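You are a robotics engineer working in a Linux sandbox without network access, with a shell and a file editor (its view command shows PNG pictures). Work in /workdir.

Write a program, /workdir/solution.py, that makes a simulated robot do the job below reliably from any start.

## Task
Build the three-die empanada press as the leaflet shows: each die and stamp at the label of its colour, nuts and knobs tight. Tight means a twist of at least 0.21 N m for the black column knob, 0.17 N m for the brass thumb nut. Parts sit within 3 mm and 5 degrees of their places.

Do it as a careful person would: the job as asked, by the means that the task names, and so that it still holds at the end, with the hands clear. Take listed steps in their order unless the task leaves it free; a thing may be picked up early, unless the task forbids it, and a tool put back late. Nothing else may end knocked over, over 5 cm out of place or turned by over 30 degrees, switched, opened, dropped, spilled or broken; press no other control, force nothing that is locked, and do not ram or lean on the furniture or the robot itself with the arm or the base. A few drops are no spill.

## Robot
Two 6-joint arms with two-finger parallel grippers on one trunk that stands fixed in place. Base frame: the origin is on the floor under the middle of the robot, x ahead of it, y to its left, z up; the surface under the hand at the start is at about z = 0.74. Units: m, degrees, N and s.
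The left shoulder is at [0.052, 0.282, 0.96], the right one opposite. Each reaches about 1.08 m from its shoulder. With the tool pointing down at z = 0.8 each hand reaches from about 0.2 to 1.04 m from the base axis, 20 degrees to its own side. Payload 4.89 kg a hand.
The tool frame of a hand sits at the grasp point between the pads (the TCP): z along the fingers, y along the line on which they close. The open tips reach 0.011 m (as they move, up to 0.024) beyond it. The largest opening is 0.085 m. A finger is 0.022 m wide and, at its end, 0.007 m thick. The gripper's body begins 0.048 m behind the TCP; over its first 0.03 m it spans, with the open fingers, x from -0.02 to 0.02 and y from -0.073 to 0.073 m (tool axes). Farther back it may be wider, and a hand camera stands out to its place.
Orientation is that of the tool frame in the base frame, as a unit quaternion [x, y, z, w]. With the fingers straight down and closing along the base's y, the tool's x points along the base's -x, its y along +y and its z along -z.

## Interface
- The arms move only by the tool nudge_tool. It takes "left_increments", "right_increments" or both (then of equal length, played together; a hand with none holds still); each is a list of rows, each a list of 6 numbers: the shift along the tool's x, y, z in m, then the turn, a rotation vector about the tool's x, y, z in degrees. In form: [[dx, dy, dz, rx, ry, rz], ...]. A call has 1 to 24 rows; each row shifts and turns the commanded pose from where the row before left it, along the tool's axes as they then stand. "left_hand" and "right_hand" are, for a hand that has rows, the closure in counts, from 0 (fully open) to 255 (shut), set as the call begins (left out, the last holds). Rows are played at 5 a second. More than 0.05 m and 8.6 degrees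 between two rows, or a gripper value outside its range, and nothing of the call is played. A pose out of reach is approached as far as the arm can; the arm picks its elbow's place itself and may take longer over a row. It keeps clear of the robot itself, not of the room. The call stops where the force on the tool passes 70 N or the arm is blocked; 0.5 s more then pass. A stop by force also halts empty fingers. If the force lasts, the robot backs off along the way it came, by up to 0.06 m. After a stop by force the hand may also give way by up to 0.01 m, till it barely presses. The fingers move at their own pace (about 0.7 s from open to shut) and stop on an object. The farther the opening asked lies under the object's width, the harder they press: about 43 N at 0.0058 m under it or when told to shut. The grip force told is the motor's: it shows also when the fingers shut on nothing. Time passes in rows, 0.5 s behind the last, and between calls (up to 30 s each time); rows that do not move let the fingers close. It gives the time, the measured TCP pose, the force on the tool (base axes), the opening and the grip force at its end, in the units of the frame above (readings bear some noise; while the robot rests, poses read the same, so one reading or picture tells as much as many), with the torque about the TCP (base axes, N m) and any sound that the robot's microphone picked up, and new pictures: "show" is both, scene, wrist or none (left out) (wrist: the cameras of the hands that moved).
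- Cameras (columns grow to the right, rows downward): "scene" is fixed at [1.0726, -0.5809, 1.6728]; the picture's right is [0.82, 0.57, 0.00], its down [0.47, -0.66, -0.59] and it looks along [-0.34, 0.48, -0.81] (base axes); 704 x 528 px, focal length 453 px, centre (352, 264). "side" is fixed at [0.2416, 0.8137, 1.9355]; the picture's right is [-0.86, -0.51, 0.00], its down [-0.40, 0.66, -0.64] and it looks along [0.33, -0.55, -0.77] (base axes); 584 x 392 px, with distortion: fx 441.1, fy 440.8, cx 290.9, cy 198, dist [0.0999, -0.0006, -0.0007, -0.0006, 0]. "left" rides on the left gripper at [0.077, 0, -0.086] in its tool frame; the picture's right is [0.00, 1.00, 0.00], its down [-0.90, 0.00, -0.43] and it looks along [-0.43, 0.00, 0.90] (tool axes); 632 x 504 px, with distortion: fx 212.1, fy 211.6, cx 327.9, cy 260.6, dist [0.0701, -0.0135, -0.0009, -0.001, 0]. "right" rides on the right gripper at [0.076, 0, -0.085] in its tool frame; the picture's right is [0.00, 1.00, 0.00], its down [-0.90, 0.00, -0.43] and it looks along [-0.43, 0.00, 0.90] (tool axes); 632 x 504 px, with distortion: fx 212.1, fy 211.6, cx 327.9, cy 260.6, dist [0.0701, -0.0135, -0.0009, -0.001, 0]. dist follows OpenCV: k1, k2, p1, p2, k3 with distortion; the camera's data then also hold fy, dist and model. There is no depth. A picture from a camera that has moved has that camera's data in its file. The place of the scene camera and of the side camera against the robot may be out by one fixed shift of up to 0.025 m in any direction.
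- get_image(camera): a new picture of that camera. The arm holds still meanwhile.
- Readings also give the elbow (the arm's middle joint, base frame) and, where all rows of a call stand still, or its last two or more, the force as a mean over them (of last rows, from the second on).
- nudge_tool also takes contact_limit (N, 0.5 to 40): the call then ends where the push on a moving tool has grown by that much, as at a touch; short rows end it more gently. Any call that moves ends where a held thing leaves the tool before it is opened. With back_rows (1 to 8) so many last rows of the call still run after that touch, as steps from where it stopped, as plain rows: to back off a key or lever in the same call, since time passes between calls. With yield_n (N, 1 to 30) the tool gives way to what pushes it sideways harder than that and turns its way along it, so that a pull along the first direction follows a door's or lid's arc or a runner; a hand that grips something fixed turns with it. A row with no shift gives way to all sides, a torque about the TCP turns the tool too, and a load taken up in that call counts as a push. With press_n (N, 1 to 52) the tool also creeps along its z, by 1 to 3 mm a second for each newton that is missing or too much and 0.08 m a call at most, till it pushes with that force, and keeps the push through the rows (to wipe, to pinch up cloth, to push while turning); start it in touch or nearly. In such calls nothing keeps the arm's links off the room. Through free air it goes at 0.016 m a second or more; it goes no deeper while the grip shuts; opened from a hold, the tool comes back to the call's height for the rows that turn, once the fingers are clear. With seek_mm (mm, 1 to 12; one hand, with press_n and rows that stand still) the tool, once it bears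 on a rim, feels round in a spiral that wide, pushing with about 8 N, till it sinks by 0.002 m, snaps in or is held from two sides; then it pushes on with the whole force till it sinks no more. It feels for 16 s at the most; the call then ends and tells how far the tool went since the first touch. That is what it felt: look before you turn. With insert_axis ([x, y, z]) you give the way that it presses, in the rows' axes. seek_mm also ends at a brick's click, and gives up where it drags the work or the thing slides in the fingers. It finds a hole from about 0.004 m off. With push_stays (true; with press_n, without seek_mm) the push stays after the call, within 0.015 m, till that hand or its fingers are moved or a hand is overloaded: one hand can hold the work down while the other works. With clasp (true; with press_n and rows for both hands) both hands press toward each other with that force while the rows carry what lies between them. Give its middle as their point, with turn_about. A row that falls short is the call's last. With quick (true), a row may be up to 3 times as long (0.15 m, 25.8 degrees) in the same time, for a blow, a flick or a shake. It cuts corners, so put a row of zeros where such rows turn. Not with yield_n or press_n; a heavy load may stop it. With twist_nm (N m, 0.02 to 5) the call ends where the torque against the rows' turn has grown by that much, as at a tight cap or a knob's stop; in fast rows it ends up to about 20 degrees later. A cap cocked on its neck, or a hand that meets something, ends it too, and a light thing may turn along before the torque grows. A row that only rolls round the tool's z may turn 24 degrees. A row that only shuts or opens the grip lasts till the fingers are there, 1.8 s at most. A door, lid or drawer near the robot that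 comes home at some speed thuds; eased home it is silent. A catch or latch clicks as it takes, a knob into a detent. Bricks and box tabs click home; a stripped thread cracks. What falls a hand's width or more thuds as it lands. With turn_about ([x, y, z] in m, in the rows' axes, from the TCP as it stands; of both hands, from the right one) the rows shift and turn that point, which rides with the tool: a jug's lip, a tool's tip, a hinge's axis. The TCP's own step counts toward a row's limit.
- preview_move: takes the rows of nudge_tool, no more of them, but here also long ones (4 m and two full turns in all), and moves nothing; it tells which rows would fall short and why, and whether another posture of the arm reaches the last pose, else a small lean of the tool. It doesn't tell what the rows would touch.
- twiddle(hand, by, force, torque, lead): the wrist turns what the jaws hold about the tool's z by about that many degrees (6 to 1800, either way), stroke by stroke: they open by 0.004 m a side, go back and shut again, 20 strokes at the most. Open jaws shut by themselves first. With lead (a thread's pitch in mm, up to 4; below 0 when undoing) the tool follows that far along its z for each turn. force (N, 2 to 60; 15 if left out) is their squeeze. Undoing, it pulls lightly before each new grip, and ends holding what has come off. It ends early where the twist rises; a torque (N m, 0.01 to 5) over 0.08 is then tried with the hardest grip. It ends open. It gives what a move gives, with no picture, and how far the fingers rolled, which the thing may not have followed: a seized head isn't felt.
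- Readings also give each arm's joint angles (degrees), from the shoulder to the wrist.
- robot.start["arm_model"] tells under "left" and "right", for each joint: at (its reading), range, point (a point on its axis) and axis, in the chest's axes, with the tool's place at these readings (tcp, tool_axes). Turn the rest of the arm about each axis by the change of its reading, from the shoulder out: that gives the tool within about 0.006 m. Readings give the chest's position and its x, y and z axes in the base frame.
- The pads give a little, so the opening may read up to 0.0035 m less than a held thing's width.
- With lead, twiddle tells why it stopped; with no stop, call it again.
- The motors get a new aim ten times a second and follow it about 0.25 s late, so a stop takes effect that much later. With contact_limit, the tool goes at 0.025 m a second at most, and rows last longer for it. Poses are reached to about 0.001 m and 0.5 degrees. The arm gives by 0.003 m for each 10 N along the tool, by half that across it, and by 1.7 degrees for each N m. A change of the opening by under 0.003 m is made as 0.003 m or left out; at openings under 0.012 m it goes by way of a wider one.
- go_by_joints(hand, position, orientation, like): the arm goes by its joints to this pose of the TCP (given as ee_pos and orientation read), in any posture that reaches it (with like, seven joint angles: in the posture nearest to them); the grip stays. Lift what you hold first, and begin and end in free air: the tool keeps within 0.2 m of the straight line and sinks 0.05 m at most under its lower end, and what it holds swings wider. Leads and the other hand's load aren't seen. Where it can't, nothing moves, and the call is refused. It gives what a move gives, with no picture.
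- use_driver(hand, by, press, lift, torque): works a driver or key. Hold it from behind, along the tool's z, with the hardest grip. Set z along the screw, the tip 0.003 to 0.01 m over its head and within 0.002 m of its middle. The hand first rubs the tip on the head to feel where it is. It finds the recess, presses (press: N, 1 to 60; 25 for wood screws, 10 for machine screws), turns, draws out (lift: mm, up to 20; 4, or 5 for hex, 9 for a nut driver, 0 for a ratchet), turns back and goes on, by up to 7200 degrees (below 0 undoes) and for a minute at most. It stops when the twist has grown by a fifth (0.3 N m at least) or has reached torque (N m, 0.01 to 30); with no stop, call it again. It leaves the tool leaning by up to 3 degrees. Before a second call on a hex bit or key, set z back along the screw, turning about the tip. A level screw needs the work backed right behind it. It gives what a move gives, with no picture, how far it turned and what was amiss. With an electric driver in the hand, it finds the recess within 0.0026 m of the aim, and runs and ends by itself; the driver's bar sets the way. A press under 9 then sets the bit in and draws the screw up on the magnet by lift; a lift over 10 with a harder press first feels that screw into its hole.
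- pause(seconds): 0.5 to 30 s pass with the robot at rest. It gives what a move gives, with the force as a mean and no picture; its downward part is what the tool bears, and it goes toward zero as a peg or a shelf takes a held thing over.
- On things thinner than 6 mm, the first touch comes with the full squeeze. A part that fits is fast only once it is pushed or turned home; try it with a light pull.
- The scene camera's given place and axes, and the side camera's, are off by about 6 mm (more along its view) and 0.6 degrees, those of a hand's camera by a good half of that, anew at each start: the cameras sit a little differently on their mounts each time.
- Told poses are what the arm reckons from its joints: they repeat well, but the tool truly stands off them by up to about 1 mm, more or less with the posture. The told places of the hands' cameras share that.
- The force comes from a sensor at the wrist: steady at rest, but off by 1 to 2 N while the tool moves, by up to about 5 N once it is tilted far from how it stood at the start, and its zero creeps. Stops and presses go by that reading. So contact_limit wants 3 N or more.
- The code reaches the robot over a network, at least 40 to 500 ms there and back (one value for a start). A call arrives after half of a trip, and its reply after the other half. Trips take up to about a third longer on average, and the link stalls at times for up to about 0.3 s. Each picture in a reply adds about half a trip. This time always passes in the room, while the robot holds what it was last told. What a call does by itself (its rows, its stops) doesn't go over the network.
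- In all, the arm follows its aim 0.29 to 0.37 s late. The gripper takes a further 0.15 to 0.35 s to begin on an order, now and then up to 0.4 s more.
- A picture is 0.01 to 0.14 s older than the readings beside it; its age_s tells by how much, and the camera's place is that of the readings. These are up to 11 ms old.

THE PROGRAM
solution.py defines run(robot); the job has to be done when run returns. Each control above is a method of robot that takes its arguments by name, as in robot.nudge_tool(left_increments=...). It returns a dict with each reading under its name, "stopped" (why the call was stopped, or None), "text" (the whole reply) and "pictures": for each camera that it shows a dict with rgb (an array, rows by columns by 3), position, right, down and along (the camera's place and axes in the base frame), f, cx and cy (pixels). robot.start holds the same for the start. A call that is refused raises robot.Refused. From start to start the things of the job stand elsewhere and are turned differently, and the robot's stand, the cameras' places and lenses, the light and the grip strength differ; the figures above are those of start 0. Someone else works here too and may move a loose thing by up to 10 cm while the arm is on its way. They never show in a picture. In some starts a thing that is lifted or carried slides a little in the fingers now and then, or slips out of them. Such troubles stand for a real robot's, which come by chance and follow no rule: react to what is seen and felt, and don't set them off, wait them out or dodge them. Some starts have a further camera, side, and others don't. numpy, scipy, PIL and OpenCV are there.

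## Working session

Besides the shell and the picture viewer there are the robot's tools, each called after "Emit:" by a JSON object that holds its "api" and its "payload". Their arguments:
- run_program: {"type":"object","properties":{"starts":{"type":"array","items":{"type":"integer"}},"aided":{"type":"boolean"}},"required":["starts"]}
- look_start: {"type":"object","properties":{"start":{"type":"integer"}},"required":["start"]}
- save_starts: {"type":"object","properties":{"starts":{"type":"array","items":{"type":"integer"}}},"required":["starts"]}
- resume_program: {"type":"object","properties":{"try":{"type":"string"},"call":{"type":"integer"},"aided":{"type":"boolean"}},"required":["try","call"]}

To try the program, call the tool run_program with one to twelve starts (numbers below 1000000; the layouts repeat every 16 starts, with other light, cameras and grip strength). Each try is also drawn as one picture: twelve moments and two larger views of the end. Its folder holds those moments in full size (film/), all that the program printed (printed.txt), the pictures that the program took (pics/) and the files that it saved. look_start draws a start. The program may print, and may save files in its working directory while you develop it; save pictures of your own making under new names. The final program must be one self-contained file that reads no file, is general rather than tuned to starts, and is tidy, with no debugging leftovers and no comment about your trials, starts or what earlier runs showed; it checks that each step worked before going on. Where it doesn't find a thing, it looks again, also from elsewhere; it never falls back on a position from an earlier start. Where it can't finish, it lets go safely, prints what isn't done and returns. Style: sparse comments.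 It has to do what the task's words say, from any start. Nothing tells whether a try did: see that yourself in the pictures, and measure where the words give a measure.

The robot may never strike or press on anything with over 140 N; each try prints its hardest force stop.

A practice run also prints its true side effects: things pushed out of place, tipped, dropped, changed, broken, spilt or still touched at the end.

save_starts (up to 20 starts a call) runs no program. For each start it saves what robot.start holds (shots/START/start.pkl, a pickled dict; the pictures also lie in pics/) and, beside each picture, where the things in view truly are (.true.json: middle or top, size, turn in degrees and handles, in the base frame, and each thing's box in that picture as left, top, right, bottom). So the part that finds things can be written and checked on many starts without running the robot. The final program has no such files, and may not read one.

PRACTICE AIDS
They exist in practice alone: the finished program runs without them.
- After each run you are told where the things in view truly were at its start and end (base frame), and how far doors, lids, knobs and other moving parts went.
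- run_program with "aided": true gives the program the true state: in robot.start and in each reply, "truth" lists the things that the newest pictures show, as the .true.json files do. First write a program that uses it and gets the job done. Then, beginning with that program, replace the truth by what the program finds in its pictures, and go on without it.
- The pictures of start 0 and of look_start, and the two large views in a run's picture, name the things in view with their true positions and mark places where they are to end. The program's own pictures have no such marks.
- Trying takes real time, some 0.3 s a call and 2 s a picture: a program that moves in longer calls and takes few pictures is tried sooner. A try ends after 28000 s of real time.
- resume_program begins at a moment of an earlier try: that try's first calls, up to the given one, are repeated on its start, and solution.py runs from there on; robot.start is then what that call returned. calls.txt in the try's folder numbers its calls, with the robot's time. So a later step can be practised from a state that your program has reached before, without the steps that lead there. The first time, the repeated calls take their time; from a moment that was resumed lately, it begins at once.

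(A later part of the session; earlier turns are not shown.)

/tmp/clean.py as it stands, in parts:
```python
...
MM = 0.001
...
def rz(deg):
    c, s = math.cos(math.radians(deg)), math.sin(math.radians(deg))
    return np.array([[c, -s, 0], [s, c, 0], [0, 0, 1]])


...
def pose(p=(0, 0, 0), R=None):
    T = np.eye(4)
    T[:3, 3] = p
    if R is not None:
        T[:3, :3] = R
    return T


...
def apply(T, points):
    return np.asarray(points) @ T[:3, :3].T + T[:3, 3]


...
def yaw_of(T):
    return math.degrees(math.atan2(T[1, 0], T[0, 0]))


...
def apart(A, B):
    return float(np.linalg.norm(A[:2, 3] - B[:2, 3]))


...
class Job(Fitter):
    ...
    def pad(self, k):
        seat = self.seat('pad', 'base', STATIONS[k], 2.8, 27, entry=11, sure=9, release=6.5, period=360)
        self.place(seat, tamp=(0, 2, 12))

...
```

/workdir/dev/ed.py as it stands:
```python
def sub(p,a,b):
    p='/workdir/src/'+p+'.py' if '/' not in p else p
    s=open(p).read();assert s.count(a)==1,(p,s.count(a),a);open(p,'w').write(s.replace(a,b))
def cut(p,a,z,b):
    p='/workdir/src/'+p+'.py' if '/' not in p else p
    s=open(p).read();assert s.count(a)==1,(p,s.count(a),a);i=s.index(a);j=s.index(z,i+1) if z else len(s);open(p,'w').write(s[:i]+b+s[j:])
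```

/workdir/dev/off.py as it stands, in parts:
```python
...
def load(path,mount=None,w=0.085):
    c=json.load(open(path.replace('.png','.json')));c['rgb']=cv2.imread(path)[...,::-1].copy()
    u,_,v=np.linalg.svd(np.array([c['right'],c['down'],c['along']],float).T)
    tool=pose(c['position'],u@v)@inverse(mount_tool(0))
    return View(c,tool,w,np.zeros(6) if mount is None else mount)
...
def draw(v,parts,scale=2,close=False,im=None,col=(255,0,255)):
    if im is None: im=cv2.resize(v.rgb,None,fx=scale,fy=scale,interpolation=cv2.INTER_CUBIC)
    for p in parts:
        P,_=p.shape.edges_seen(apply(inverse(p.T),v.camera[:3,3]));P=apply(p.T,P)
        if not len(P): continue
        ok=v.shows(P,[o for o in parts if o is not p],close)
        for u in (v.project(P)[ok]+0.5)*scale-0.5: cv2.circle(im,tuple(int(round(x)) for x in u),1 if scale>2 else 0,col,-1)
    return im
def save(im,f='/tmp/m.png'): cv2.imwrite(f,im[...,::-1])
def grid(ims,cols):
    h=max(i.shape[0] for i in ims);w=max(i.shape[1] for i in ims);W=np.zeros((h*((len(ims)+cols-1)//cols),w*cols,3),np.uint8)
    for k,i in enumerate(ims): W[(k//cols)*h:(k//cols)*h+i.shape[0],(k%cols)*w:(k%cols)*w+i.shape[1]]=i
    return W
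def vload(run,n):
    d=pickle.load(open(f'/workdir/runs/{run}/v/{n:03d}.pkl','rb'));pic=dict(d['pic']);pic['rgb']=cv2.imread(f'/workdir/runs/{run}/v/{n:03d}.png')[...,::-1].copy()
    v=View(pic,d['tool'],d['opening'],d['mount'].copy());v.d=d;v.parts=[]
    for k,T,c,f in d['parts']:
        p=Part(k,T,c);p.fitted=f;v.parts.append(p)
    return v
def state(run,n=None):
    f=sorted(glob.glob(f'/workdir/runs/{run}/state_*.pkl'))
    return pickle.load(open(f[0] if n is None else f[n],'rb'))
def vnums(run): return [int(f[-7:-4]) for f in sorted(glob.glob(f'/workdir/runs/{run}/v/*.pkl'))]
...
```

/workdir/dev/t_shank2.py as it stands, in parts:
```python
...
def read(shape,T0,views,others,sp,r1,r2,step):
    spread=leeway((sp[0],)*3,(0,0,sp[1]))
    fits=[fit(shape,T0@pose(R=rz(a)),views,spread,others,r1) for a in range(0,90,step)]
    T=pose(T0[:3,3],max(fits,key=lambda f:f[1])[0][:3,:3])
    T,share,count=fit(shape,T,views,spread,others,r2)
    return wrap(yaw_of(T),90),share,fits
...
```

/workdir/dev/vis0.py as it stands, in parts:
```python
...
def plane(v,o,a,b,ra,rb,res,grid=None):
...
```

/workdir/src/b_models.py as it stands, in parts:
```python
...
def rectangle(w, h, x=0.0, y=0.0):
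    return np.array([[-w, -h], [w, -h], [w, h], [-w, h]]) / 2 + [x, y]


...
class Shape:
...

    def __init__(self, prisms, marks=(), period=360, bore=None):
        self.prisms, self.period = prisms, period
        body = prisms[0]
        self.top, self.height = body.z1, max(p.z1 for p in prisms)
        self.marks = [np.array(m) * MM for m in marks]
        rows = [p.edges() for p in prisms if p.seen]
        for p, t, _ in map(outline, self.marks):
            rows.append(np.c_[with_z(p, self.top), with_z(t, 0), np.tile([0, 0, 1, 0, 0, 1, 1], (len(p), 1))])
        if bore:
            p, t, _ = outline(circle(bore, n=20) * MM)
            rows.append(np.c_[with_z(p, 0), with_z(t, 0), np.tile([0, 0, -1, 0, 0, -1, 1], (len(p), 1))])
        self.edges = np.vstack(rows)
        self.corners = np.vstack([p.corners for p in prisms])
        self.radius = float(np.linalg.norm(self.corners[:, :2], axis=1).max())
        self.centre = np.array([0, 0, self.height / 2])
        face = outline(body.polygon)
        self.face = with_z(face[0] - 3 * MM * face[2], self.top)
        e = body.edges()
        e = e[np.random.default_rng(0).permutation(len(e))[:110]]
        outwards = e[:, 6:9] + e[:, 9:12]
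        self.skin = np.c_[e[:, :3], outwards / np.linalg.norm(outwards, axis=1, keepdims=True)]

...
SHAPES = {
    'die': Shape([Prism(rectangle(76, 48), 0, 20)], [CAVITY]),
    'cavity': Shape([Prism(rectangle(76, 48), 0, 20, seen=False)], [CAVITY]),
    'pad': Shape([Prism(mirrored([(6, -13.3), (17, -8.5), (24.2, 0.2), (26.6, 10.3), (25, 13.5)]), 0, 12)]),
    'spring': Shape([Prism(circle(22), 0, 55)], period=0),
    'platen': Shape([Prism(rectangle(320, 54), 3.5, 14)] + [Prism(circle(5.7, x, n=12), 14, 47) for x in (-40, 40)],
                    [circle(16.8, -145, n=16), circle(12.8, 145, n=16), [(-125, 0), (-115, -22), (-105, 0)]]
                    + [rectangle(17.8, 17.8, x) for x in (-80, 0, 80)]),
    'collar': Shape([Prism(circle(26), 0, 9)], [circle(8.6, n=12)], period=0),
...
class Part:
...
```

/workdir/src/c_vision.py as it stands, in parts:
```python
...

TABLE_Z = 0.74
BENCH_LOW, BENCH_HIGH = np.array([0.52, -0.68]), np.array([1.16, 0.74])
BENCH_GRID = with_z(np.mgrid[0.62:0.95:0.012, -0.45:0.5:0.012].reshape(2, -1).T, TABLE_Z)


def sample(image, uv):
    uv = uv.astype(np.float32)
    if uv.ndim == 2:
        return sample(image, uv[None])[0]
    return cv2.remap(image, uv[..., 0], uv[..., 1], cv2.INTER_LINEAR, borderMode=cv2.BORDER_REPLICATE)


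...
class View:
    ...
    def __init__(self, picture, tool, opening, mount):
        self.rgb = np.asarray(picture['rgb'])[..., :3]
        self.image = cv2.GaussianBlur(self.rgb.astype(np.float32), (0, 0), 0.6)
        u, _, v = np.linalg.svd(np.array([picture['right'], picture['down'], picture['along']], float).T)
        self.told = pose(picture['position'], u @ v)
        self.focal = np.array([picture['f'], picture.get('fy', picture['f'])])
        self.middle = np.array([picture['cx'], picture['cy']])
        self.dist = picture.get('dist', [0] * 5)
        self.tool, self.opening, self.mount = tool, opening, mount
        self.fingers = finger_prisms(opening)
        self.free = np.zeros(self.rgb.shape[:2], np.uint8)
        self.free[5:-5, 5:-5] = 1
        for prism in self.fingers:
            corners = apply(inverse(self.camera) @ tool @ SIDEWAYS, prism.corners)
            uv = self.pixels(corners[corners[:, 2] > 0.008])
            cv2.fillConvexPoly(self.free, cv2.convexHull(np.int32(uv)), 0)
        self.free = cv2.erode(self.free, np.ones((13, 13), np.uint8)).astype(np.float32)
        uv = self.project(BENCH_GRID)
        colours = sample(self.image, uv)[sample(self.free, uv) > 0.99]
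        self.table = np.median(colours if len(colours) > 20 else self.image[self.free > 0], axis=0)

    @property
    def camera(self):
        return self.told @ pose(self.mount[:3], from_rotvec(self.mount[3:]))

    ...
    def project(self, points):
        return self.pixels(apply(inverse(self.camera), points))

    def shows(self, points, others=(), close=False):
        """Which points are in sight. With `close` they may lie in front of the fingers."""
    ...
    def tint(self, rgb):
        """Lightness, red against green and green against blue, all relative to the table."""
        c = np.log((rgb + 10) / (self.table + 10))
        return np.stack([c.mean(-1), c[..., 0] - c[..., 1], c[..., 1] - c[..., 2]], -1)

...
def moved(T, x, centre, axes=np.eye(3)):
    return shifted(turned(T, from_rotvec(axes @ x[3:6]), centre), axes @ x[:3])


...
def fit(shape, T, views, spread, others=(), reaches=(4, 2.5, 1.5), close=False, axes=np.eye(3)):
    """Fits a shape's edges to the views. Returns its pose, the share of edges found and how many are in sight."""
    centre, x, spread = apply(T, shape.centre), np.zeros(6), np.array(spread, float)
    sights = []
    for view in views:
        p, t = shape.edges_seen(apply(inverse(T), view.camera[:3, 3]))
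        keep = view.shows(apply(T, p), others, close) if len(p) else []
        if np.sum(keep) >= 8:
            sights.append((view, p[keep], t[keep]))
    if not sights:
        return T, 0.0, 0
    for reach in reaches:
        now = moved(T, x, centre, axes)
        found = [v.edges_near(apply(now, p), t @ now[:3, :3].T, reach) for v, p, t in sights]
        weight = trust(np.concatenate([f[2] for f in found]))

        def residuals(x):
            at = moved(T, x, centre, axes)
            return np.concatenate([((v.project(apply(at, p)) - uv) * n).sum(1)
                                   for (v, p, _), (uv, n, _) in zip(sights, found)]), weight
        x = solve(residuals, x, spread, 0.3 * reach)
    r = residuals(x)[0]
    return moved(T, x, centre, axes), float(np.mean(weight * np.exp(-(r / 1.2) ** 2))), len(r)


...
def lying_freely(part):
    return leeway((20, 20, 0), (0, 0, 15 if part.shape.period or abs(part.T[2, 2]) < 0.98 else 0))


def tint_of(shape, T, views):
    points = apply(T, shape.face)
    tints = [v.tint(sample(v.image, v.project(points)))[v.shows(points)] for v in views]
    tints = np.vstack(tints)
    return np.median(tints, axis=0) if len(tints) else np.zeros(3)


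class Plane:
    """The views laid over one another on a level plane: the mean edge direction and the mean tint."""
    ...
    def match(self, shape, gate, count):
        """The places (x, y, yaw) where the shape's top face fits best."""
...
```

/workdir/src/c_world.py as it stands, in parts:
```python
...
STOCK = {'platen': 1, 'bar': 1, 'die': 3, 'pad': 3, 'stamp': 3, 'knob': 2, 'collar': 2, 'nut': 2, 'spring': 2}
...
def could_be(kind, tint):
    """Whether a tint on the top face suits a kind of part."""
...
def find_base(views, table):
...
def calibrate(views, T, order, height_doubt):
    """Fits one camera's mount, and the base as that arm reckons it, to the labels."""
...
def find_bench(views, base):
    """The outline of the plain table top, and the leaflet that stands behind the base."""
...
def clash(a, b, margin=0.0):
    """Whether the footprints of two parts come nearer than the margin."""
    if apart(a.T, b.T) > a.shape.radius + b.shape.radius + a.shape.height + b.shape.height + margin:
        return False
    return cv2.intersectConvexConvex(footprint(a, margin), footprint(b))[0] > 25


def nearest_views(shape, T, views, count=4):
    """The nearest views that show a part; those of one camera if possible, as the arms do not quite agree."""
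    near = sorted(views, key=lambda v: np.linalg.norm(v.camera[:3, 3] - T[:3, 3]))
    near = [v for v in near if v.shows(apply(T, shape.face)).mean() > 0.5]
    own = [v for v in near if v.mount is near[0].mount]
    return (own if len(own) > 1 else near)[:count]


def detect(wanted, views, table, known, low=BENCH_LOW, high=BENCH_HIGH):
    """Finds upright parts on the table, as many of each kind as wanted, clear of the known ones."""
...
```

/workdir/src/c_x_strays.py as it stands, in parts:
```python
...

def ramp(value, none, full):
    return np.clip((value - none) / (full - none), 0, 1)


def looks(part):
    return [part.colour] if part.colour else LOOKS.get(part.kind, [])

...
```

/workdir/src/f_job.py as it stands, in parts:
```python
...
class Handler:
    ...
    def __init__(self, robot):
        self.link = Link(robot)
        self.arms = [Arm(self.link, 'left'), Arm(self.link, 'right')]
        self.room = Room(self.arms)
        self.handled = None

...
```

```bash
cd /workdir; cat > /tmp/a.py <<'E'
exec(open('/workdir/dev/off.py').read())
R='/workdir/runs/035_start93/pics/'
T=pose([0.672,0.394,0.74],rz(17));pad=Part('pad',T)
ims=[]
for f in sorted(glob.glob(R+'*_left.png'))[1:40]:
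    v=load(f);P=apply(T,pad.shape.face)
    if v.shows(P).mean()>0.5:
        Tf,share,c=fit(pad.shape,T,[v],lying_freely(pad),reaches=(7,4,2.5,1.5))
        print(f[-12:],np.round(v.camera[:3,3],2),'table',v.table.round(),'tint',tint_of(pad.shape,Tf,[v]).round(2),round(share,2),c,((Tf-T)[:2,3]/MM).round(1), sample(v.image,v.project(apply(Tf,pad.shape.face))).mean(0).round())
        if len(ims)<6: ims.append(draw(v,[Part('pad',Tf)],1))
save(grid(ims,3))
E
python3 /tmp/a.py
```

```text
001_left.png [0.63 0.23 1.07] table [243. 254. 254.] tint [0.02 0.04 0.  ] 0.49 60 [-1.6  2.2] [254. 254. 254.]
002_left.png [0.63 0.51 1.07] table [250. 254. 254.] tint [0.01 0.02 0.  ] 0.75 57 [-1.5  4.7] [254. 254. 254.]
019_left.png [0.69 0.24 1.08] table [254. 254. 254.] tint [0. 0. 0.] 0.52 60 [ 4.1 -2.5] [254. 254. 254.]
021_left.png [0.69 0.51 1.08] table [254. 254. 254.] tint [ 0. -0.  0.] 0.58 56 [4.9 0.8] [254. 254. 254.]
037_left.png [0.63 0.36 1.04] table [242. 254. 254.] tint [0.02 0.05 0.  ] 0.45 55 [ 5.2 -1.5] [254. 254. 254.]
050_left.png [0.67 0.11 1.04] table [241. 254. 254.] tint [0.02 0.05 0.  ] 0.59 60 [ 4.1 -4.2] [254. 254. 254.]
057_left.png [0.64 0.58 1.04] table [254. 254. 254.] tint [ 0. -0.  0.] 0.49 57 [ 4.  -0.7] [254. 254. 254.]
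180_left.png [0.63 0.16 1.07] table [240. 254. 254.] tint [0.02 0.05 0.  ] 0.61 60 [ 3.7 -3.7] [254. 255. 255.]
183_left.png [0.63 0.52 1.07] table [254. 254. 254.] tint [ 0.  0. -0.] 0.46 57 [ 3.7 -1.2] [254. 254. 254.]
212_left.png [0.64 0.16 1.07] table [254. 254. 254.] tint [0. 0. 0.] 0.53 60 [ 3.3 -4.1] [254. 254. 254.]
213_left.png [0.63 0.52 1.07] table [252. 254. 254.] tint [ 0.    0.01 -0.  ] 0.54 57 [ 3.9 -1. ] [254. 254. 254.]
256_left.png [0.63 0.16 1.07] table [246. 254. 254.] tint [0.01 0.03 0.  ] 0.59 60 [ 3.6 -4.1] [254. 254. 254.]
258_left.png [0.63 0.52 1.07] table [254. 254. 254.] tint [-0. -0. -0.] 0.49 57 [ 4.1 -0.9] [254. 254. 254.]
299_left.png [0.63 0.16 1.07] table [251. 254. 254.] tint [0.   0.01 0.  ] 0.53 60 [ 3.6 -3.7] [254. 254. 254.]
300_left.png [0.63 0.52 1.07] table [254. 254. 254.] tint [ 0.  0. -0.] 0.52 57 [ 3.9 -0.9] [254. 254. 254.]
```

View /tmp/m.png

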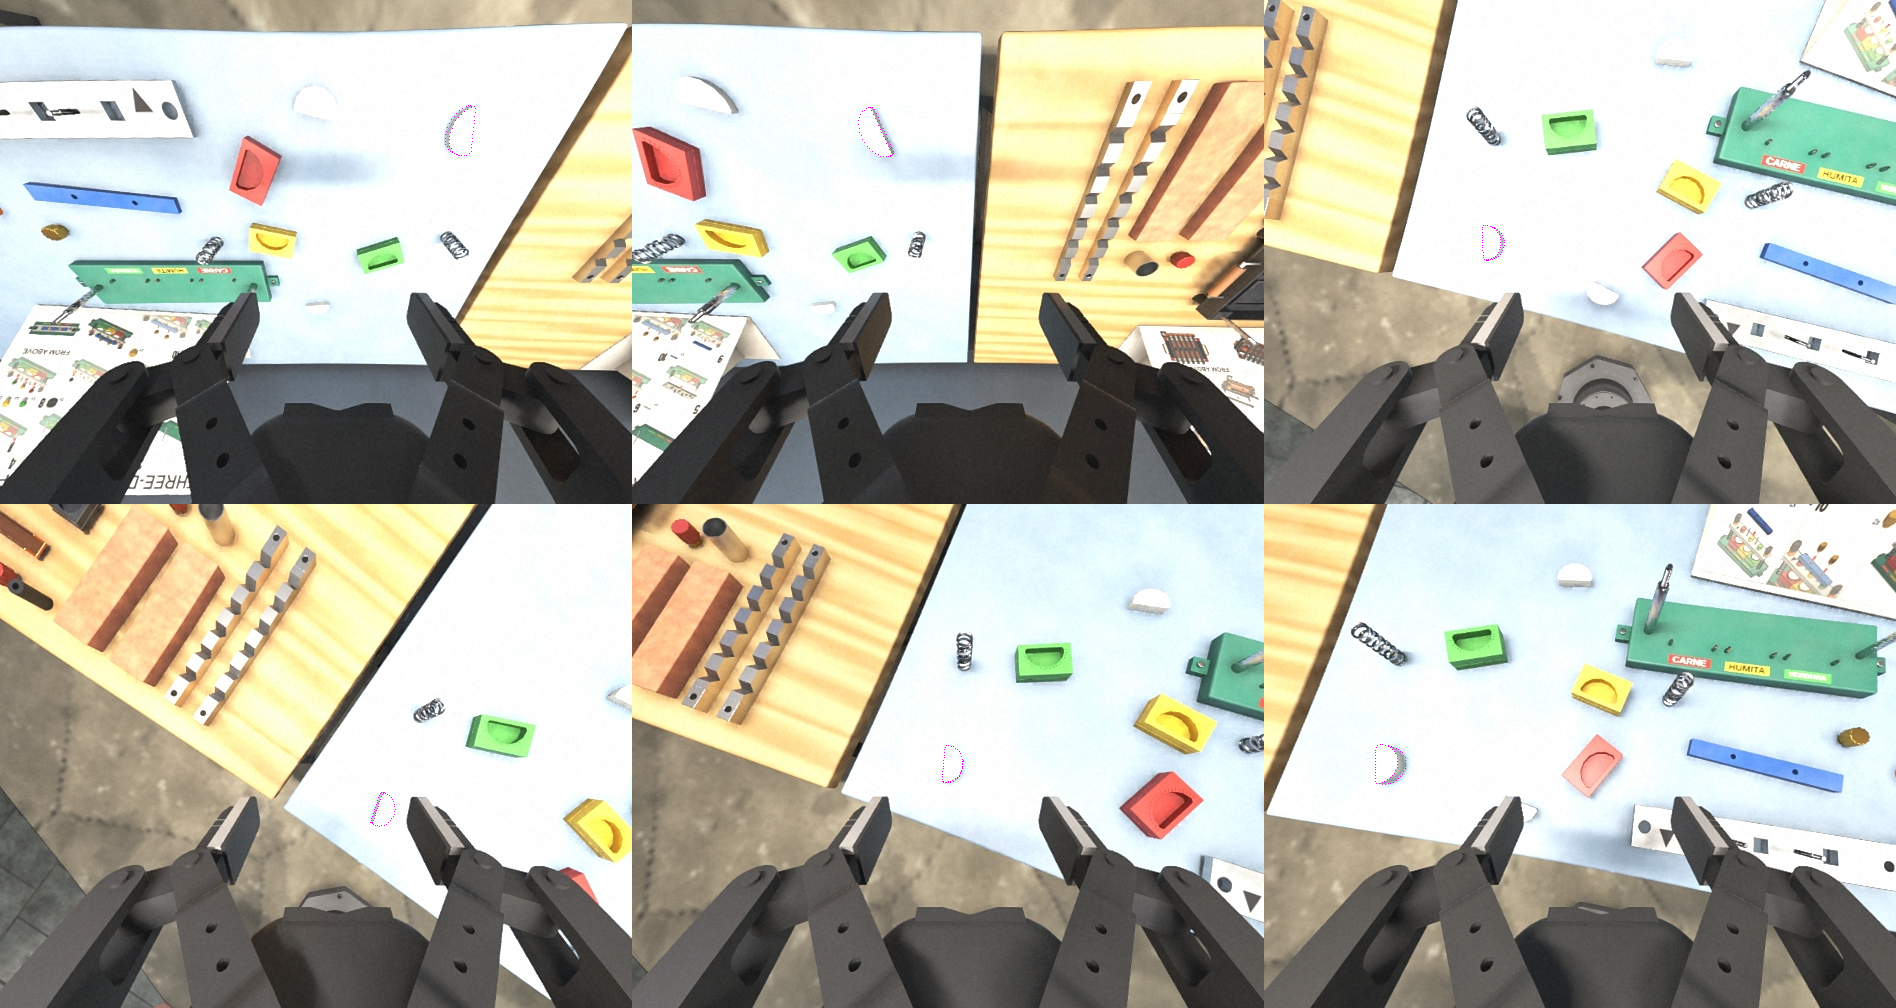

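```bash
cd /workdir; cat > /tmp/b.py <<'E'
exec(open('/workdir/dev/off.py').read())
import os
seen={}
for d in sorted(glob.glob('/workdir/runs/*_start*')):
    s=int(d.split('start')[1])
    if s in seen: continue
    out=[]
    for arm in ('left','right'):
        fs=[f for f in sorted(glob.glob(d+f'/pics/*_{arm}.png')) if not f.split('/')[-1].startswith('000')][:8]
        if len(fs)<8 or int(fs[0].split('/')[-1][:3])>10: break
        out.append([load(f).table.mean() for f in fs])
    if len(out)==2: seen[s]=(d,np.array(out))
rows=sorted(seen.items(),key=lambda kv:-kv[1][1].max(1).max())
print(len(rows))
for s,(d,o) in rows[:12]+rows[-3:]: print(d[-12:],o.round().astype(int).tolist())
E
python3 /tmp/b.py; cat dev/t_det.py
```

```text
79
/035_start93 [[250, 253, 224, 171, 250, 254, 254, 254], [200, 195, 178, 182, 180, 180, 195, 202]]
/028_start60 [[218, 214, 180, 148, 221, 217, 224, 239], [177, 169, 172, 152, 168, 179, 178, 186]]
/035_start85 [[211, 217, 173, 146, 178, 191, 202, 198], [162, 148, 157, 141, 149, 155, 165, 163]]
/026_start34 [[216, 214, 178, 155, 190, 199, 205, 189], [184, 184, 177, 177, 188, 209, 191, 198]]
/026_start33 [[181, 180, 159, 134, 176, 190, 188, 194], [190, 199, 180, 174, 203, 215, 180, 174]]
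/023_start25 [[213, 210, 173, 142, 199, 191, 190, 211], [209, 189, 180, 166, 213, 184, 191, 199]]
/035_start94 [[194, 184, 171, 160, 185, 173, 167, 192], [182, 180, 213, 185, 200, 184, 179, 174]]
/027_start54 [[163, 173, 141, 136, 175, 162, 178, 169], [213, 212, 165, 166, 201, 190, 184, 176]]
/023_start28 [[193, 212, 154, 139, 192, 191, 203, 204], [177, 169, 149, 137, 164, 165, 172, 184]]
/032_start76 [[199, 208, 176, 157, 199, 192, 195, 210], [161, 174, 143, 143, 173, 160, 176, 168]]
/035_start86 [[202, 208, 172, 157, 206, 196, 204, 197], [185, 172, 177, 154, 183, 180, 177, 182]]
/027_start59 [[189, 170, 159, 128, 165, 176, 208, 183], [171, 153, 142, 153, 161, 167, 166, 167]]
/032_start82 [[156, 140, 120, 120, 154, 149, 159, 157], [170, 154, 151, 162, 153, 164, 160, 160]]
/023_start19 [[160, 160, 126, 108, 154, 131, 156, 158], [155, 159, 133, 140, 151, 166, 153, 157]]
/023_start24 [[145, 160, 136, 112, 141, 144, 152, 145], [157, 155, 135, 142, 122, 120, 145, 152]]
exec(open('/workdir/dev/off.py').read())
import os
for r in sorted(glob.glob('/workdir/runs/'+sys.argv[1])):
    run=r.split('/')[-1];st=state(run,0)
    ns=sorted(int(os.path.basename(f)[:-4]) for f in glob.glob(r+'/v/*.pkl'));V=[vload(run,n) for n in ns if n<=min(st['n'],25)]
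    for v in V: v.mount=[a['mount'] for a in st['arms']][v.d['arm']=='right']
    known=[Part('base',st['base'],fitted=True),Part('leaflet',st['leaflet'],fitted=True)]
    F=detect(STOCK,V,st['table'],known);old=st['parts'];odd=[]
    sh=[]
    for p in F:
        d=min((np.linalg.norm(o['T'][:2,3]-p.T[:2,3]) for o in old if o['kind']==p.kind and o['colour']==p.colour),default=9)
        if d>0.003: odd.append('%s %.0f'%(p,d*1000))
        sh.append((round(fit(p.shape,p.T,nearest_views(p.shape,p.T,V),lying_freely(p),known+[q for q in F if q is not p])[1],2),p.kind))
    print(run,len(F),len(old),odd,sorted(sh)[:3],flush=True)
```

```bash
cd /workdir; cat > /tmp/a.py <<'E'
exec(open('/workdir/dev/off.py').read())
R='/workdir/runs/035_start93/pics/'
for f in sorted(glob.glob(R+'*_left.png'))[1:44]:
    v=load(f);print(f[-12:-9],np.round(v.camera[:3,3],2),v.table.round().astype(int),int(v.rgb.mean()),end=' | ')
ims=[cv2.imread(f)[...,::-1] for f in sorted(glob.glob(R+'*_left.png')) if 120<int(f[-12:-9])<180][:9]
print([f[-12:-9] for f in sorted(glob.glob(R+'*_left.png')) if 120<int(f[-12:-9])<180])
save(cv2.resize(grid(ims,3),None,fx=0.8,fy=0.8,interpolation=cv2.INTER_AREA))
E
python3 /tmp/a.py
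```

```text
001 [0.63 0.23 1.07] [243 254 254] 180 | 002 [0.63 0.51 1.07] [250 254 254] 173 | 007 [ 0.75 -0.02  0.92] [209 228 234] 175 | 009 [0.86 0.11 0.98] [159 176 176] 160 | 010 [0.81 0.01 0.96] [242 253 253] 189 | 012 [ 0.8  -0.11  0.96] [253 254 253] 197 | 019 [0.69 0.24 1.08] [254 254 254] 186 | 021 [0.69 0.51 1.08] [254 254 254] 174 | 037 [0.63 0.36 1.04] [242 254 254] 173 | 044 [0.83 0.46 1.04] [253 254 254] 183 | 050 [0.67 0.11 1.04] [241 254 254] 185 | 057 [0.64 0.58 1.04] [254 254 254] 178 | 065 [0.76 0.2  0.9 ] [216 226 233] 172 | 073 [0.81 0.01 0.81] [103 124 104] 140 | 076 [0.8  0.01 0.83] [117 170 147] 151 | 077 [0.85 0.32 0.93] [254 254 254] 197 | 083 [ 0.92 -0.15  0.92] [198 165 136] 177 | 088 [ 0.92 -0.15  0.94] [179 192 141] 179 | 089 [0.84 0.17 0.92] [235 251 254] 189 | 117 [0.91 0.21 0.88] [167 186 198] 164 | 125 [0.88 0.15 0.93] [254 254 254] 199 | 130 [0.93 0.01 0.93] [254 254 254] 193 | 134 [0.93 0.01 0.96] [251 254 254] 187 | 180 [0.63 0.16 1.07] [240 254 254] 172 | 183 [0.63 0.52 1.07] [254 254 254] 176 | 185 [0.88 0.46 1.07] [254 254 254] 185 | 186 [0.88 0.15 1.07] [252 254 254] 193 | 212 [0.64 0.16 1.07] [254 254 254] 183 | 213 [0.63 0.52 1.07] [252 254 254] 169 | 216 [0.88 0.46 1.07] [238 253 254] 176 | 217 [0.88 0.16 1.07] [245 254 254] 190 | 256 [0.63 0.16 1.07] [246 254 254] 175 | 258 [0.63 0.52 1.07] [254 254 254] 177 | 260 [0.88 0.46 1.07] [248 254 254] 181 | 261 [0.88 0.16 1.07] [219 232 242] 174 | 299 [0.63 0.16 1.07] [251 254 254] 177 | 300 [0.63 0.52 1.07] [254 254 254] 170 | 302 [0.88 0.46 1.07] [254 254 254] 186 | 303 [0.88 0.16 1.07] [253 254 254] 195 | 346 [0.63 0.16 1.07] [254 254 254] 183 | 347 [0.63 0.52 1.07] [254 254 254] 174 | 349 [0.88 0.46 1.07] [242 254 254] 179 | 350 [0.88 0.16 1.07] [251 254 254] 192 | ['125', '130',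 '134']
```

View /tmp/m.png

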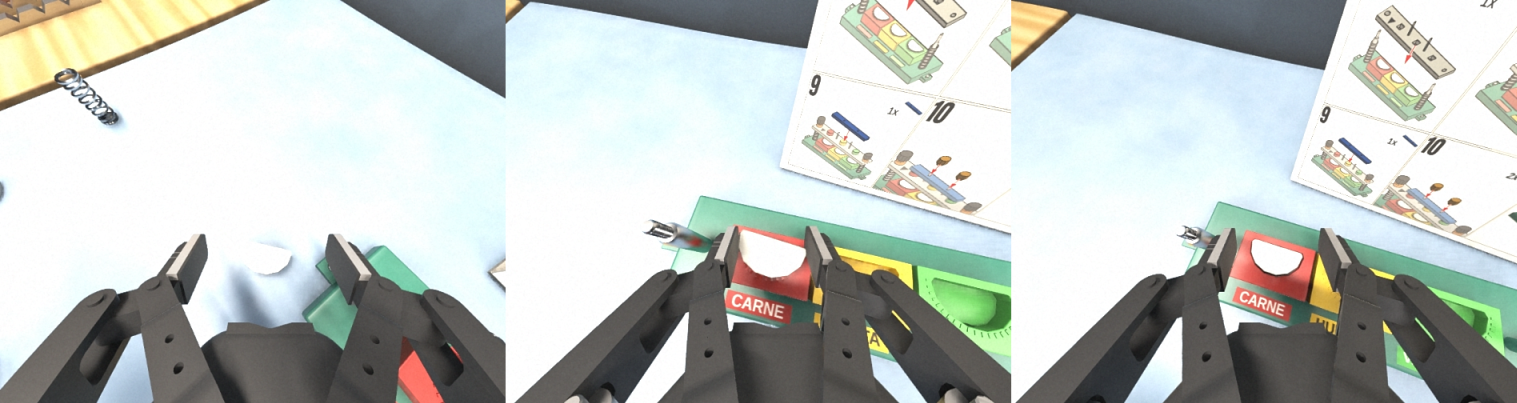

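```bash
cd /workdir; cat > dev/t_clip.py <<'E'
exec(open('/workdir/dev/off.py').read())
R='/workdir/runs/035_start93/pics/'
M={a:np.zeros(6) for a in('left','right')}
def L(ns): 
    out=[]
    for n in ns:
        f=glob.glob(R+'%03d_*.png'%n)[0];out.append(load(f,M[f.split('_')[-1][:-4]]))
    return out
VL,VR=L([1,2,7,9,10,12,19,21]),L([4,5,22,24,25,27,34,36])
base,fl=find_base(VL[:2]+VR[:2],0.74);print(base[:3,3],yaw_of(base),fl)
B=pose([0.93,-0.07,0.74],rz(-90))
for V in(VL,VR): print(calibrate(V,B,fl,0)[:3,3],V[0].mount.round(4))
bench,leaf=find_bench(VL+VR,B);print(bench.round(2).tolist(),leaf.T[:3,3].round(3))
known=[Part('base',B,fitted=True),leaf]
_fit=fit
def show(F): print(len(F),[(str(p),p.T[:2,3].round(3).tolist(),round(yaw_of(p.T))) for p in F if p.kind=='pad'],{k:c-sum(p.kind==k for p in F) for k,c in STOCK.items() if c!=sum(p.kind==k for p in F)})
if __name__=='__main__' and len(sys.argv)<2:
  for V in (VL+VR,VL+VR+L([37,40,44,47,50,53,57,61])):
    F=detect(STOCK,V,0.74,known);show(F)
    shape=SHAPES['pad'];plane=Plane(V,0.752,BENCH_LOW,BENCH_HIGH)
    gate=cv2.blur(np.abs(plane.edge),(21,21))>0.08
    w=int(0.7*np.ptp(shape.prisms[0].polygon[:,1])/Plane.CELL)|1
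    g2=cv2.blur(could_be('pad',plane.tint).astype(np.float32),(w,w))>0.45
    for x,y,yaw in((0.672,0.394,17),(0.637,0.213,-101),(1.013,0.201,98)):
        c=np.rint((np.array([x,y])-plane.low)/Plane.CELL).astype(int);g=np.zeros_like(gate);g[c[1]-4:c[1]+5,c[0]-4:c[0]+5]=1
        m=plane.match(shape,g,1);T=pose([x,y,.74],rz(yaw));near=nearest_views(shape,T,V)
        Tf,sh,n=fit(shape,T,near,lying_freely(Part('pad',T)))
        print('   ',(x,y),'edge',cv2.blur(np.abs(plane.edge),(21,21))[c[1],c[0]].round(3),'colour',g2[c[1],c[0]],np.round(m,3),round(sh,2),n,Tf[:2,3].round(4),round(yaw_of(Tf),1),tint_of(shape,Tf,near).round(2))
E
python3 dev/t_clip.py
python3 - <<'E'
exec(open('/workdir/dev/ed.py').read())
sub('c_vision',"""        self.table = np.median(colours if len(colours) > 20 else self.image[self.free > 0], axis=0)
""","""        self.table = np.median(colours if len(colours) > 20 else self.image[self.free > 0], axis=0)
        self.table *= min(1.0, (GLARE - 12) / self.table.mean())
""")
sub('c_vision',"""TABLE_Z = 0.74
""","""TABLE_Z = 0.74
# From this brightness on a picture is washed out, and a white part looks the same as the table.
GLARE = 250
""")
E
python3 dev/t_clip.py
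```

```text
[ 0.9298 -0.0731  0.74  ] -89.4446373666124 ('red', 'yellow', 'green')
[ 0.93068879 -0.06901404  0.74      ] [-0.0027  0.0021 -0.0007 -0.0027 -0.0016  0.0008]
[ 0.93024324 -0.07036592  0.74      ] [ 0.0005  0.0005 -0.0007 -0.0006  0.0027  0.0007]
[[1.159999966621399, 0.5299999713897705], [0.5799999833106995, 0.5299999713897705], [0.5799999833106995, -0.6700000166893005], [1.149999976158142, -0.6700000166893005], [1.159999966621399, -0.6499999761581421]] [ 1.027 -0.199  0.74 ]
17 [('pad', [1.014, 0.201], 98)] {'pad': 2}
    (0.672, 0.394) edge 0.212 colour False [[ 0.673  0.395 18.078  0.415]] 0.54 231 [0.6727 0.3949] 16.8 [0.   0.01 0.  ]
    (0.637, 0.213) edge 0.201 colour False [[6.37000e-01 2.15000e-01 2.59116e+02 5.29000e-01]] 0.61 159 [0.6373 0.2144] -102.6 [0.01 0.02 0.  ]
    (1.013, 0.201) edge 0.265 colour True [[ 1.013  0.202 96.415  0.603]] 0.63 213 [1.0136 0.2012] 98.1 [0.12 0.07 0.  ]
17 [('pad', [1.014, 0.201], 98)] {'pad': 2}
    (0.672, 0.394) edge 0.171 colour False [[ 0.673  0.395 18.078  0.332]] 0.53 220 [0.6727 0.3953] 16.4 [0.   0.01 0.  ]
    (0.637, 0.213) edge 0.204 colour False [[6.37000e-01 2.15000e-01 2.59116e+02 5.55000e-01]] 0.61 159 [0.6373 0.2144] -102.6 [0.01 0.02 0.  ]
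    (1.013, 0.201) edge 0.26 colour True [[ 1.013  0.202 96.415  0.618]] 0.63 213 [1.0136 0.2012] 98.1 [0.12 0.07 0.  ]
[ 0.9298 -0.0731  0.74  ] -89.4446373666124 ('red', 'yellow', 'green')
[ 0.93068879 -0.06901404  0.74      ] [-0.0027  0.0021 -0.0007 -0.0027 -0.0016  0.0008]
[ 0.93024324 -0.07036592  0.74      ] [ 0.0005  0.0005 -0.0007 -0.0006  0.0027  0.0007]
[[1.159999966621399, 0.5299999713897705], [0.5799999833106995, 0.5299999713897705], [0.5799999833106995, -0.6700000166893005], [1.149999976158142, -0.6700000166893005], [1.159999966621399, -0.6499999761581421]] [ 1.027 -0.199  0.74 ]
17 [('pad', [1.014, 0.201], 98)] {'pad': 2}
    (0.672, 0.394) edge 0.212 colour True [[ 0.673  0.395 18.078  0.415]] 0.54 231 [0.6727 0.3949] 16.8 [0.06 0.01 0.  ]
    (0.637, 0.213) edge 0.201 colour True [[6.37000e-01 2.15000e-01 2.59116e+02 5.29000e-01]] 0.61 159 [0.6373 0.2144] -102.6 [0.06 0.02 0.  ]
    (1.013, 0.201) edge 0.265 colour True [[ 1.013  0.202 96.415  0.603]] 0.63 213 [1.0136 0.2012] 98.1 [0.12 0.07 0.  ]
18 [('pad', [1.014, 0.201], 98), ('pad', [0.637, 0.214], -103)] {'pad': 1}
    (0.672, 0.394) edge 0.171 colour True [[ 0.673  0.395 18.078  0.332]] 0.53 220 [0.6727 0.3953] 16.4 [0.06 0.01 0.  ]
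    (0.637, 0.213) edge 0.204 colour True [[6.37000e-01 2.15000e-01 2.59116e+02 5.55000e-01]] 0.61 159 [0.6373 0.2144] -102.6 [0.06 0.02 0.  ]
    (1.013, 0.201) edge 0.26 colour True [[ 1.013  0.202 96.415  0.618]] 0.63 213 [1.0136 0.2012] 98.1 [0.12 0.07 0.  ]
```

```bash
cd /workdir; python3 - <<'E'
exec(open('/workdir/dev/ed.py').read())
sub('c_vision',"""# From this brightness on a picture is washed out, and a white part looks the same as the table.
GLARE = 250
""","""# From this brightness on, a picture is washed out: a white part looks the same as the table.
GLARE = 250
""")
sub('c_vision',"""        self.table *= min(1.0, (GLARE - 12) / self.table.mean())
""","""        self.table *= min(1.0, (GLARE - 12) / self.table.mean())
        self.glare = ramp(cv2.erode(self.image.mean(2), np.ones((5, 5))), GLARE - 8, GLARE)
""")
sub('c_vision',"""    r = residuals(x)[0]
    return moved(T, x, centre, axes), float(np.mean(weight * np.exp(-(r / 1.2) ** 2))), len(r)
""","""    T, met = moved(T, x, centre, axes), weight * np.exp(-(residuals(x)[0] / 1.2) ** 2)
    washed_out = shape.white * (1 - met) * np.concatenate([sample(v.glare, v.project(apply(T, p))) for v, p, _ in sights])
    return T, float(met.sum() / (1 - 0.65 * washed_out).sum()), len(met)
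""")
sub('c_x_strays',"""def ramp(value, none, full):
    return np.clip((value - none) / (full - none), 0, 1)


""","")
sub('c_vision',"""def sample(image, uv):
""","""def ramp(value, none, full):
    return np.clip((value - none) / (full - none), 0, 1)


def sample(image, uv):
""")
sub('b_models',"""    def __init__(self, prisms, marks=(), period=360, bore=None):
        self.prisms, self.period = prisms, period
""","""    def __init__(self, prisms, marks=(), period=360, bore=None, white=False):
        self.prisms, self.period, self.white = prisms, period, white
""")
sub('b_models',"""(26.6, 10.3), (25, 13.5)]), 0, 12)]),""","""(26.6, 10.3), (25, 13.5)]), 0, 12)],
                 white=True),""")
sub('b_models',"""                    + [rectangle(17.8, 17.8, x) for x in (-80, 0, 80)]),""","""                    + [rectangle(17.8, 17.8, x) for x in (-80, 0, 80)], white=True),""")
E
python3 dev/t_clip.py
cat > /tmp/c.py <<'E'
exec(open('/workdir/dev/off.py').read())
import os
def cands(V,table,known,true):
    shape=SHAPES['pad'];ground=Plane(V,table,BENCH_LOW,BENCH_HIGH);plane=Plane(V,table+0.012,BENCH_LOW,BENCH_HIGH)
    plain=(np.hypot(ground.tint[...,1],ground.tint[...,2])<0.13)&(np.abs(ground.tint[...,0]+0.2)<0.55)
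    seen=cv2.blur(ground.seen.astype(np.float32),(61,61));on=cv2.blur((plain&ground.seen).astype(np.float32),(61,61))>0.4*seen
    gate=on&(cv2.blur(np.abs(plane.edge),(21,21))>0.08);w=int(0.7*np.ptp(shape.prisms[0].polygon[:,1])/Plane.CELL)|1
    gate&=cv2.blur(could_be('pad',plane.tint).astype(np.float32),(w,w))>0.45
    t,f=[],[]
    for x,y,yaw,m in plane.match(shape,gate,18):
        p=Part('pad',pose([x,y,table],rz(yaw)))
        if any(clash(p,k) for k in known): continue
        near=nearest_views(shape,p.T,V);T,sh,_=fit(shape,p.T,near,lying_freely(p),known)
        if min(apart(T,q) for q in true)<0.004: t.append((round(sh,2),round(float(m),2)))
        elif min(apart(T,q) for q in true)>0.03: f.append((round(sh+m,2),round(sh,2),round(x,2),round(y,2)))
    return t[:3],sorted(f)[-2:]
for r in sorted(glob.glob('/workdir/runs/032_*'))+sorted(glob.glob('/workdir/runs/026_start3[34]')):
    run=r.split('/')[-1];st=state(run,0)
    V=[vload(run,n) for n in vnums(run) if n<=min(st['n'],37)]
    for v in V: v.mount=[a['mount'] for a in st['arms']][v.d['arm']=='right']
    known=[Part('base',st['base'],fitted=True),Part('leaflet',st['leaflet'],fitted=True)]+[Part(p['kind'],p['T']) for p in st['parts'] if p['kind']!='pad']
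    print(run,*cands(V,st['table'],known,[p['T'] for p in st['parts'] if p['kind']=='pad']),flush=True)
sys.argv.append('x');exec(open('/workdir/dev/t_clip.py').read())
V=VL+VR;F=detect(STOCK,V,0.74,known)
print(93,*cands(V,0.74,known+[p for p in F if p.kind!='pad'],[pose([x,y,0]) for x,y in((0.672,0.394),(0.637,0.213),(1.013,0.201))]))
E
python3 /tmp/c.py 2>&1 | sed 's/np.float64//g'
```

```text
[ 0.9298 -0.0731  0.74  ] -89.4446373666124 ('red', 'yellow', 'green')
[ 0.93068879 -0.06901404  0.74      ] [-0.0027  0.0021 -0.0007 -0.0027 -0.0016  0.0008]
[ 0.93024324 -0.07036592  0.74      ] [ 0.0005  0.0005 -0.0007 -0.0006  0.0027  0.0007]
[[1.159999966621399, 0.5299999713897705], [0.5799999833106995, 0.5299999713897705], [0.5799999833106995, -0.6700000166893005], [1.149999976158142, -0.6700000166893005], [1.159999966621399, -0.6499999761581421]] [ 1.027 -0.199  0.74 ]
18 [('pad', [1.014, 0.201], 98), ('pad', [0.637, 0.214], -103)] {'pad': 1}
    (0.672, 0.394) edge 0.212 colour True [[ 0.673  0.395 18.078  0.415]] 0.68 231 [0.6727 0.3949] 16.8 [0.06 0.01 0.  ]
    (0.637, 0.213) edge 0.201 colour True [[6.37000e-01 2.15000e-01 2.59116e+02 5.29000e-01]] 0.69 159 [0.6373 0.2144] -102.6 [0.06 0.02 0.  ]
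    (1.013, 0.201) edge 0.265 colour True [[ 1.013  0.202 96.415  0.603]] 0.66 213 [1.0136 0.2012] 98.1 [0.12 0.07 0.  ]
18 [('pad', [1.014, 0.201], 98), ('pad', [0.637, 0.214], -103)] {'pad': 1}
    (0.672, 0.394) edge 0.171 colour True [[ 0.673  0.395 18.078  0.332]] 0.67 220 [0.6727 0.3953] 16.4 [0.06 0.01 0.  ]
    (0.637, 0.213) edge 0.204 colour True [[6.37000e-01 2.15000e-01 2.59116e+02 5.55000e-01]] 0.69 159 [0.6373 0.2144] -102.6 [0.06 0.02 0.  ]
    (1.013, 0.201) edge 0.26 colour True [[ 1.013  0.202 96.415  0.618]] 0.66 213 [1.0136 0.2012] 98.1 [0.12 0.07 0.  ]
032_start72 [(0.89, 0.91), (0.87, 0.9), (0.87, 0.9)] [((0.62), 0.2, (0.61), (0.66)), ((0.65), 0.26, (0.6), (0.64))]
032_start73 [(0.75, 0.92), (0.74, 0.89), (0.78, 0.89)] [((0.52), 0.12, (0.86), (0.18)), ((0.59), 0.2, (0.6), (0.6))]
032_start74 [(0.85, 0.88), (0.72, 0.86), (0.85, 0.85)] []
032_start75 [(0.83, 0.93), (0.77, 0.92), (0.77, 0.89)] [((0.62), 0.22, (0.66), (0.66))]
032_start76 [(0.88, 0.93), (0.85, 0.91), (0.85, 0.88)] []
032_start77 [(0.86, 0.89), (0.88, 0.87), (0.86, 0.87)] [((0.75), 0.38, (0.87), (0.11))]
032_start78 [(0.87, 0.93), (0.84, 0.92), (0.87, 0.88)] []
032_start79 [(0.62, 0.92), (0.76, 0.83), (0.59, 0.82)] [((0.57), 0.2, (0.6), (0.5))]
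032_start80 [(0.85, 0.93), (0.89, 0.92), (0.84, 0.91)] [((0.59), 0.21, (0.61), (0.61)), ((0.6), 0.23, (0.86), (0.19))]
032_start81 [(0.85, 0.94), (0.86, 0.91), (0.89, 0.89)] [((0.61), 0.22, (0.66), (-0.55)), ((0.7), 0.31, (0.65), (0.6))]
032_start82 [(0.89, 0.92), (0.88, 0.91), (0.76, 0.89)] [((0.91), 0.49, (0.65), (0.0)), ((0.96), 0.5, (0.65), (0.02))]
032_start83 [(0.87, 0.92), (0.74, 0.91), (0.79, 0.89)] [((0.76), 0.29, (0.6), (0.01)), ((0.79), 0.34, (0.6), (-0.04))]
026_start33 [(0.85, 0.92), (0.84, 0.9), (0.9, 0.87)] [((0.62), 0.24, (0.66), (0.61)), ((0.76), 0.33, (1.05), (0.19))]
026_start34 [(0.87, 0.88), (0.84, 0.85), (0.77, 0.78)] [((0.78), 0.4, (0.65), (0.29)), ((0.78), 0.41, (0.65), (0.3))]
[ 0.9298 -0.0731  0.74  ] -89.4446373666124 ('red', 'yellow', 'green')
[ 0.93068879 -0.06901404  0.74      ] [-0.0027  0.0021 -0.0007 -0.0027 -0.0016  0.0008]
[ 0.93024324 -0.07036592  0.74      ] [ 0.0005  0.0005 -0.0007 -0.0006  0.0027  0.0007]
[[1.159999966621399, 0.5299999713897705], [0.5799999833106995, 0.5299999713897705], [0.5799999833106995, -0.6700000166893005], [1.149999976158142, -0.6700000166893005], [1.159999966621399, -0.6499999761581421]] [ 1.027 -0.199  0.74 ]
93 [(0.67, 0.6), (0.69, 0.53), (0.67, 0.41)] [((0.77), 0.37, (1.0), (-0.12)), ((0.85), 0.48, (0.87), (0.11))]
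```

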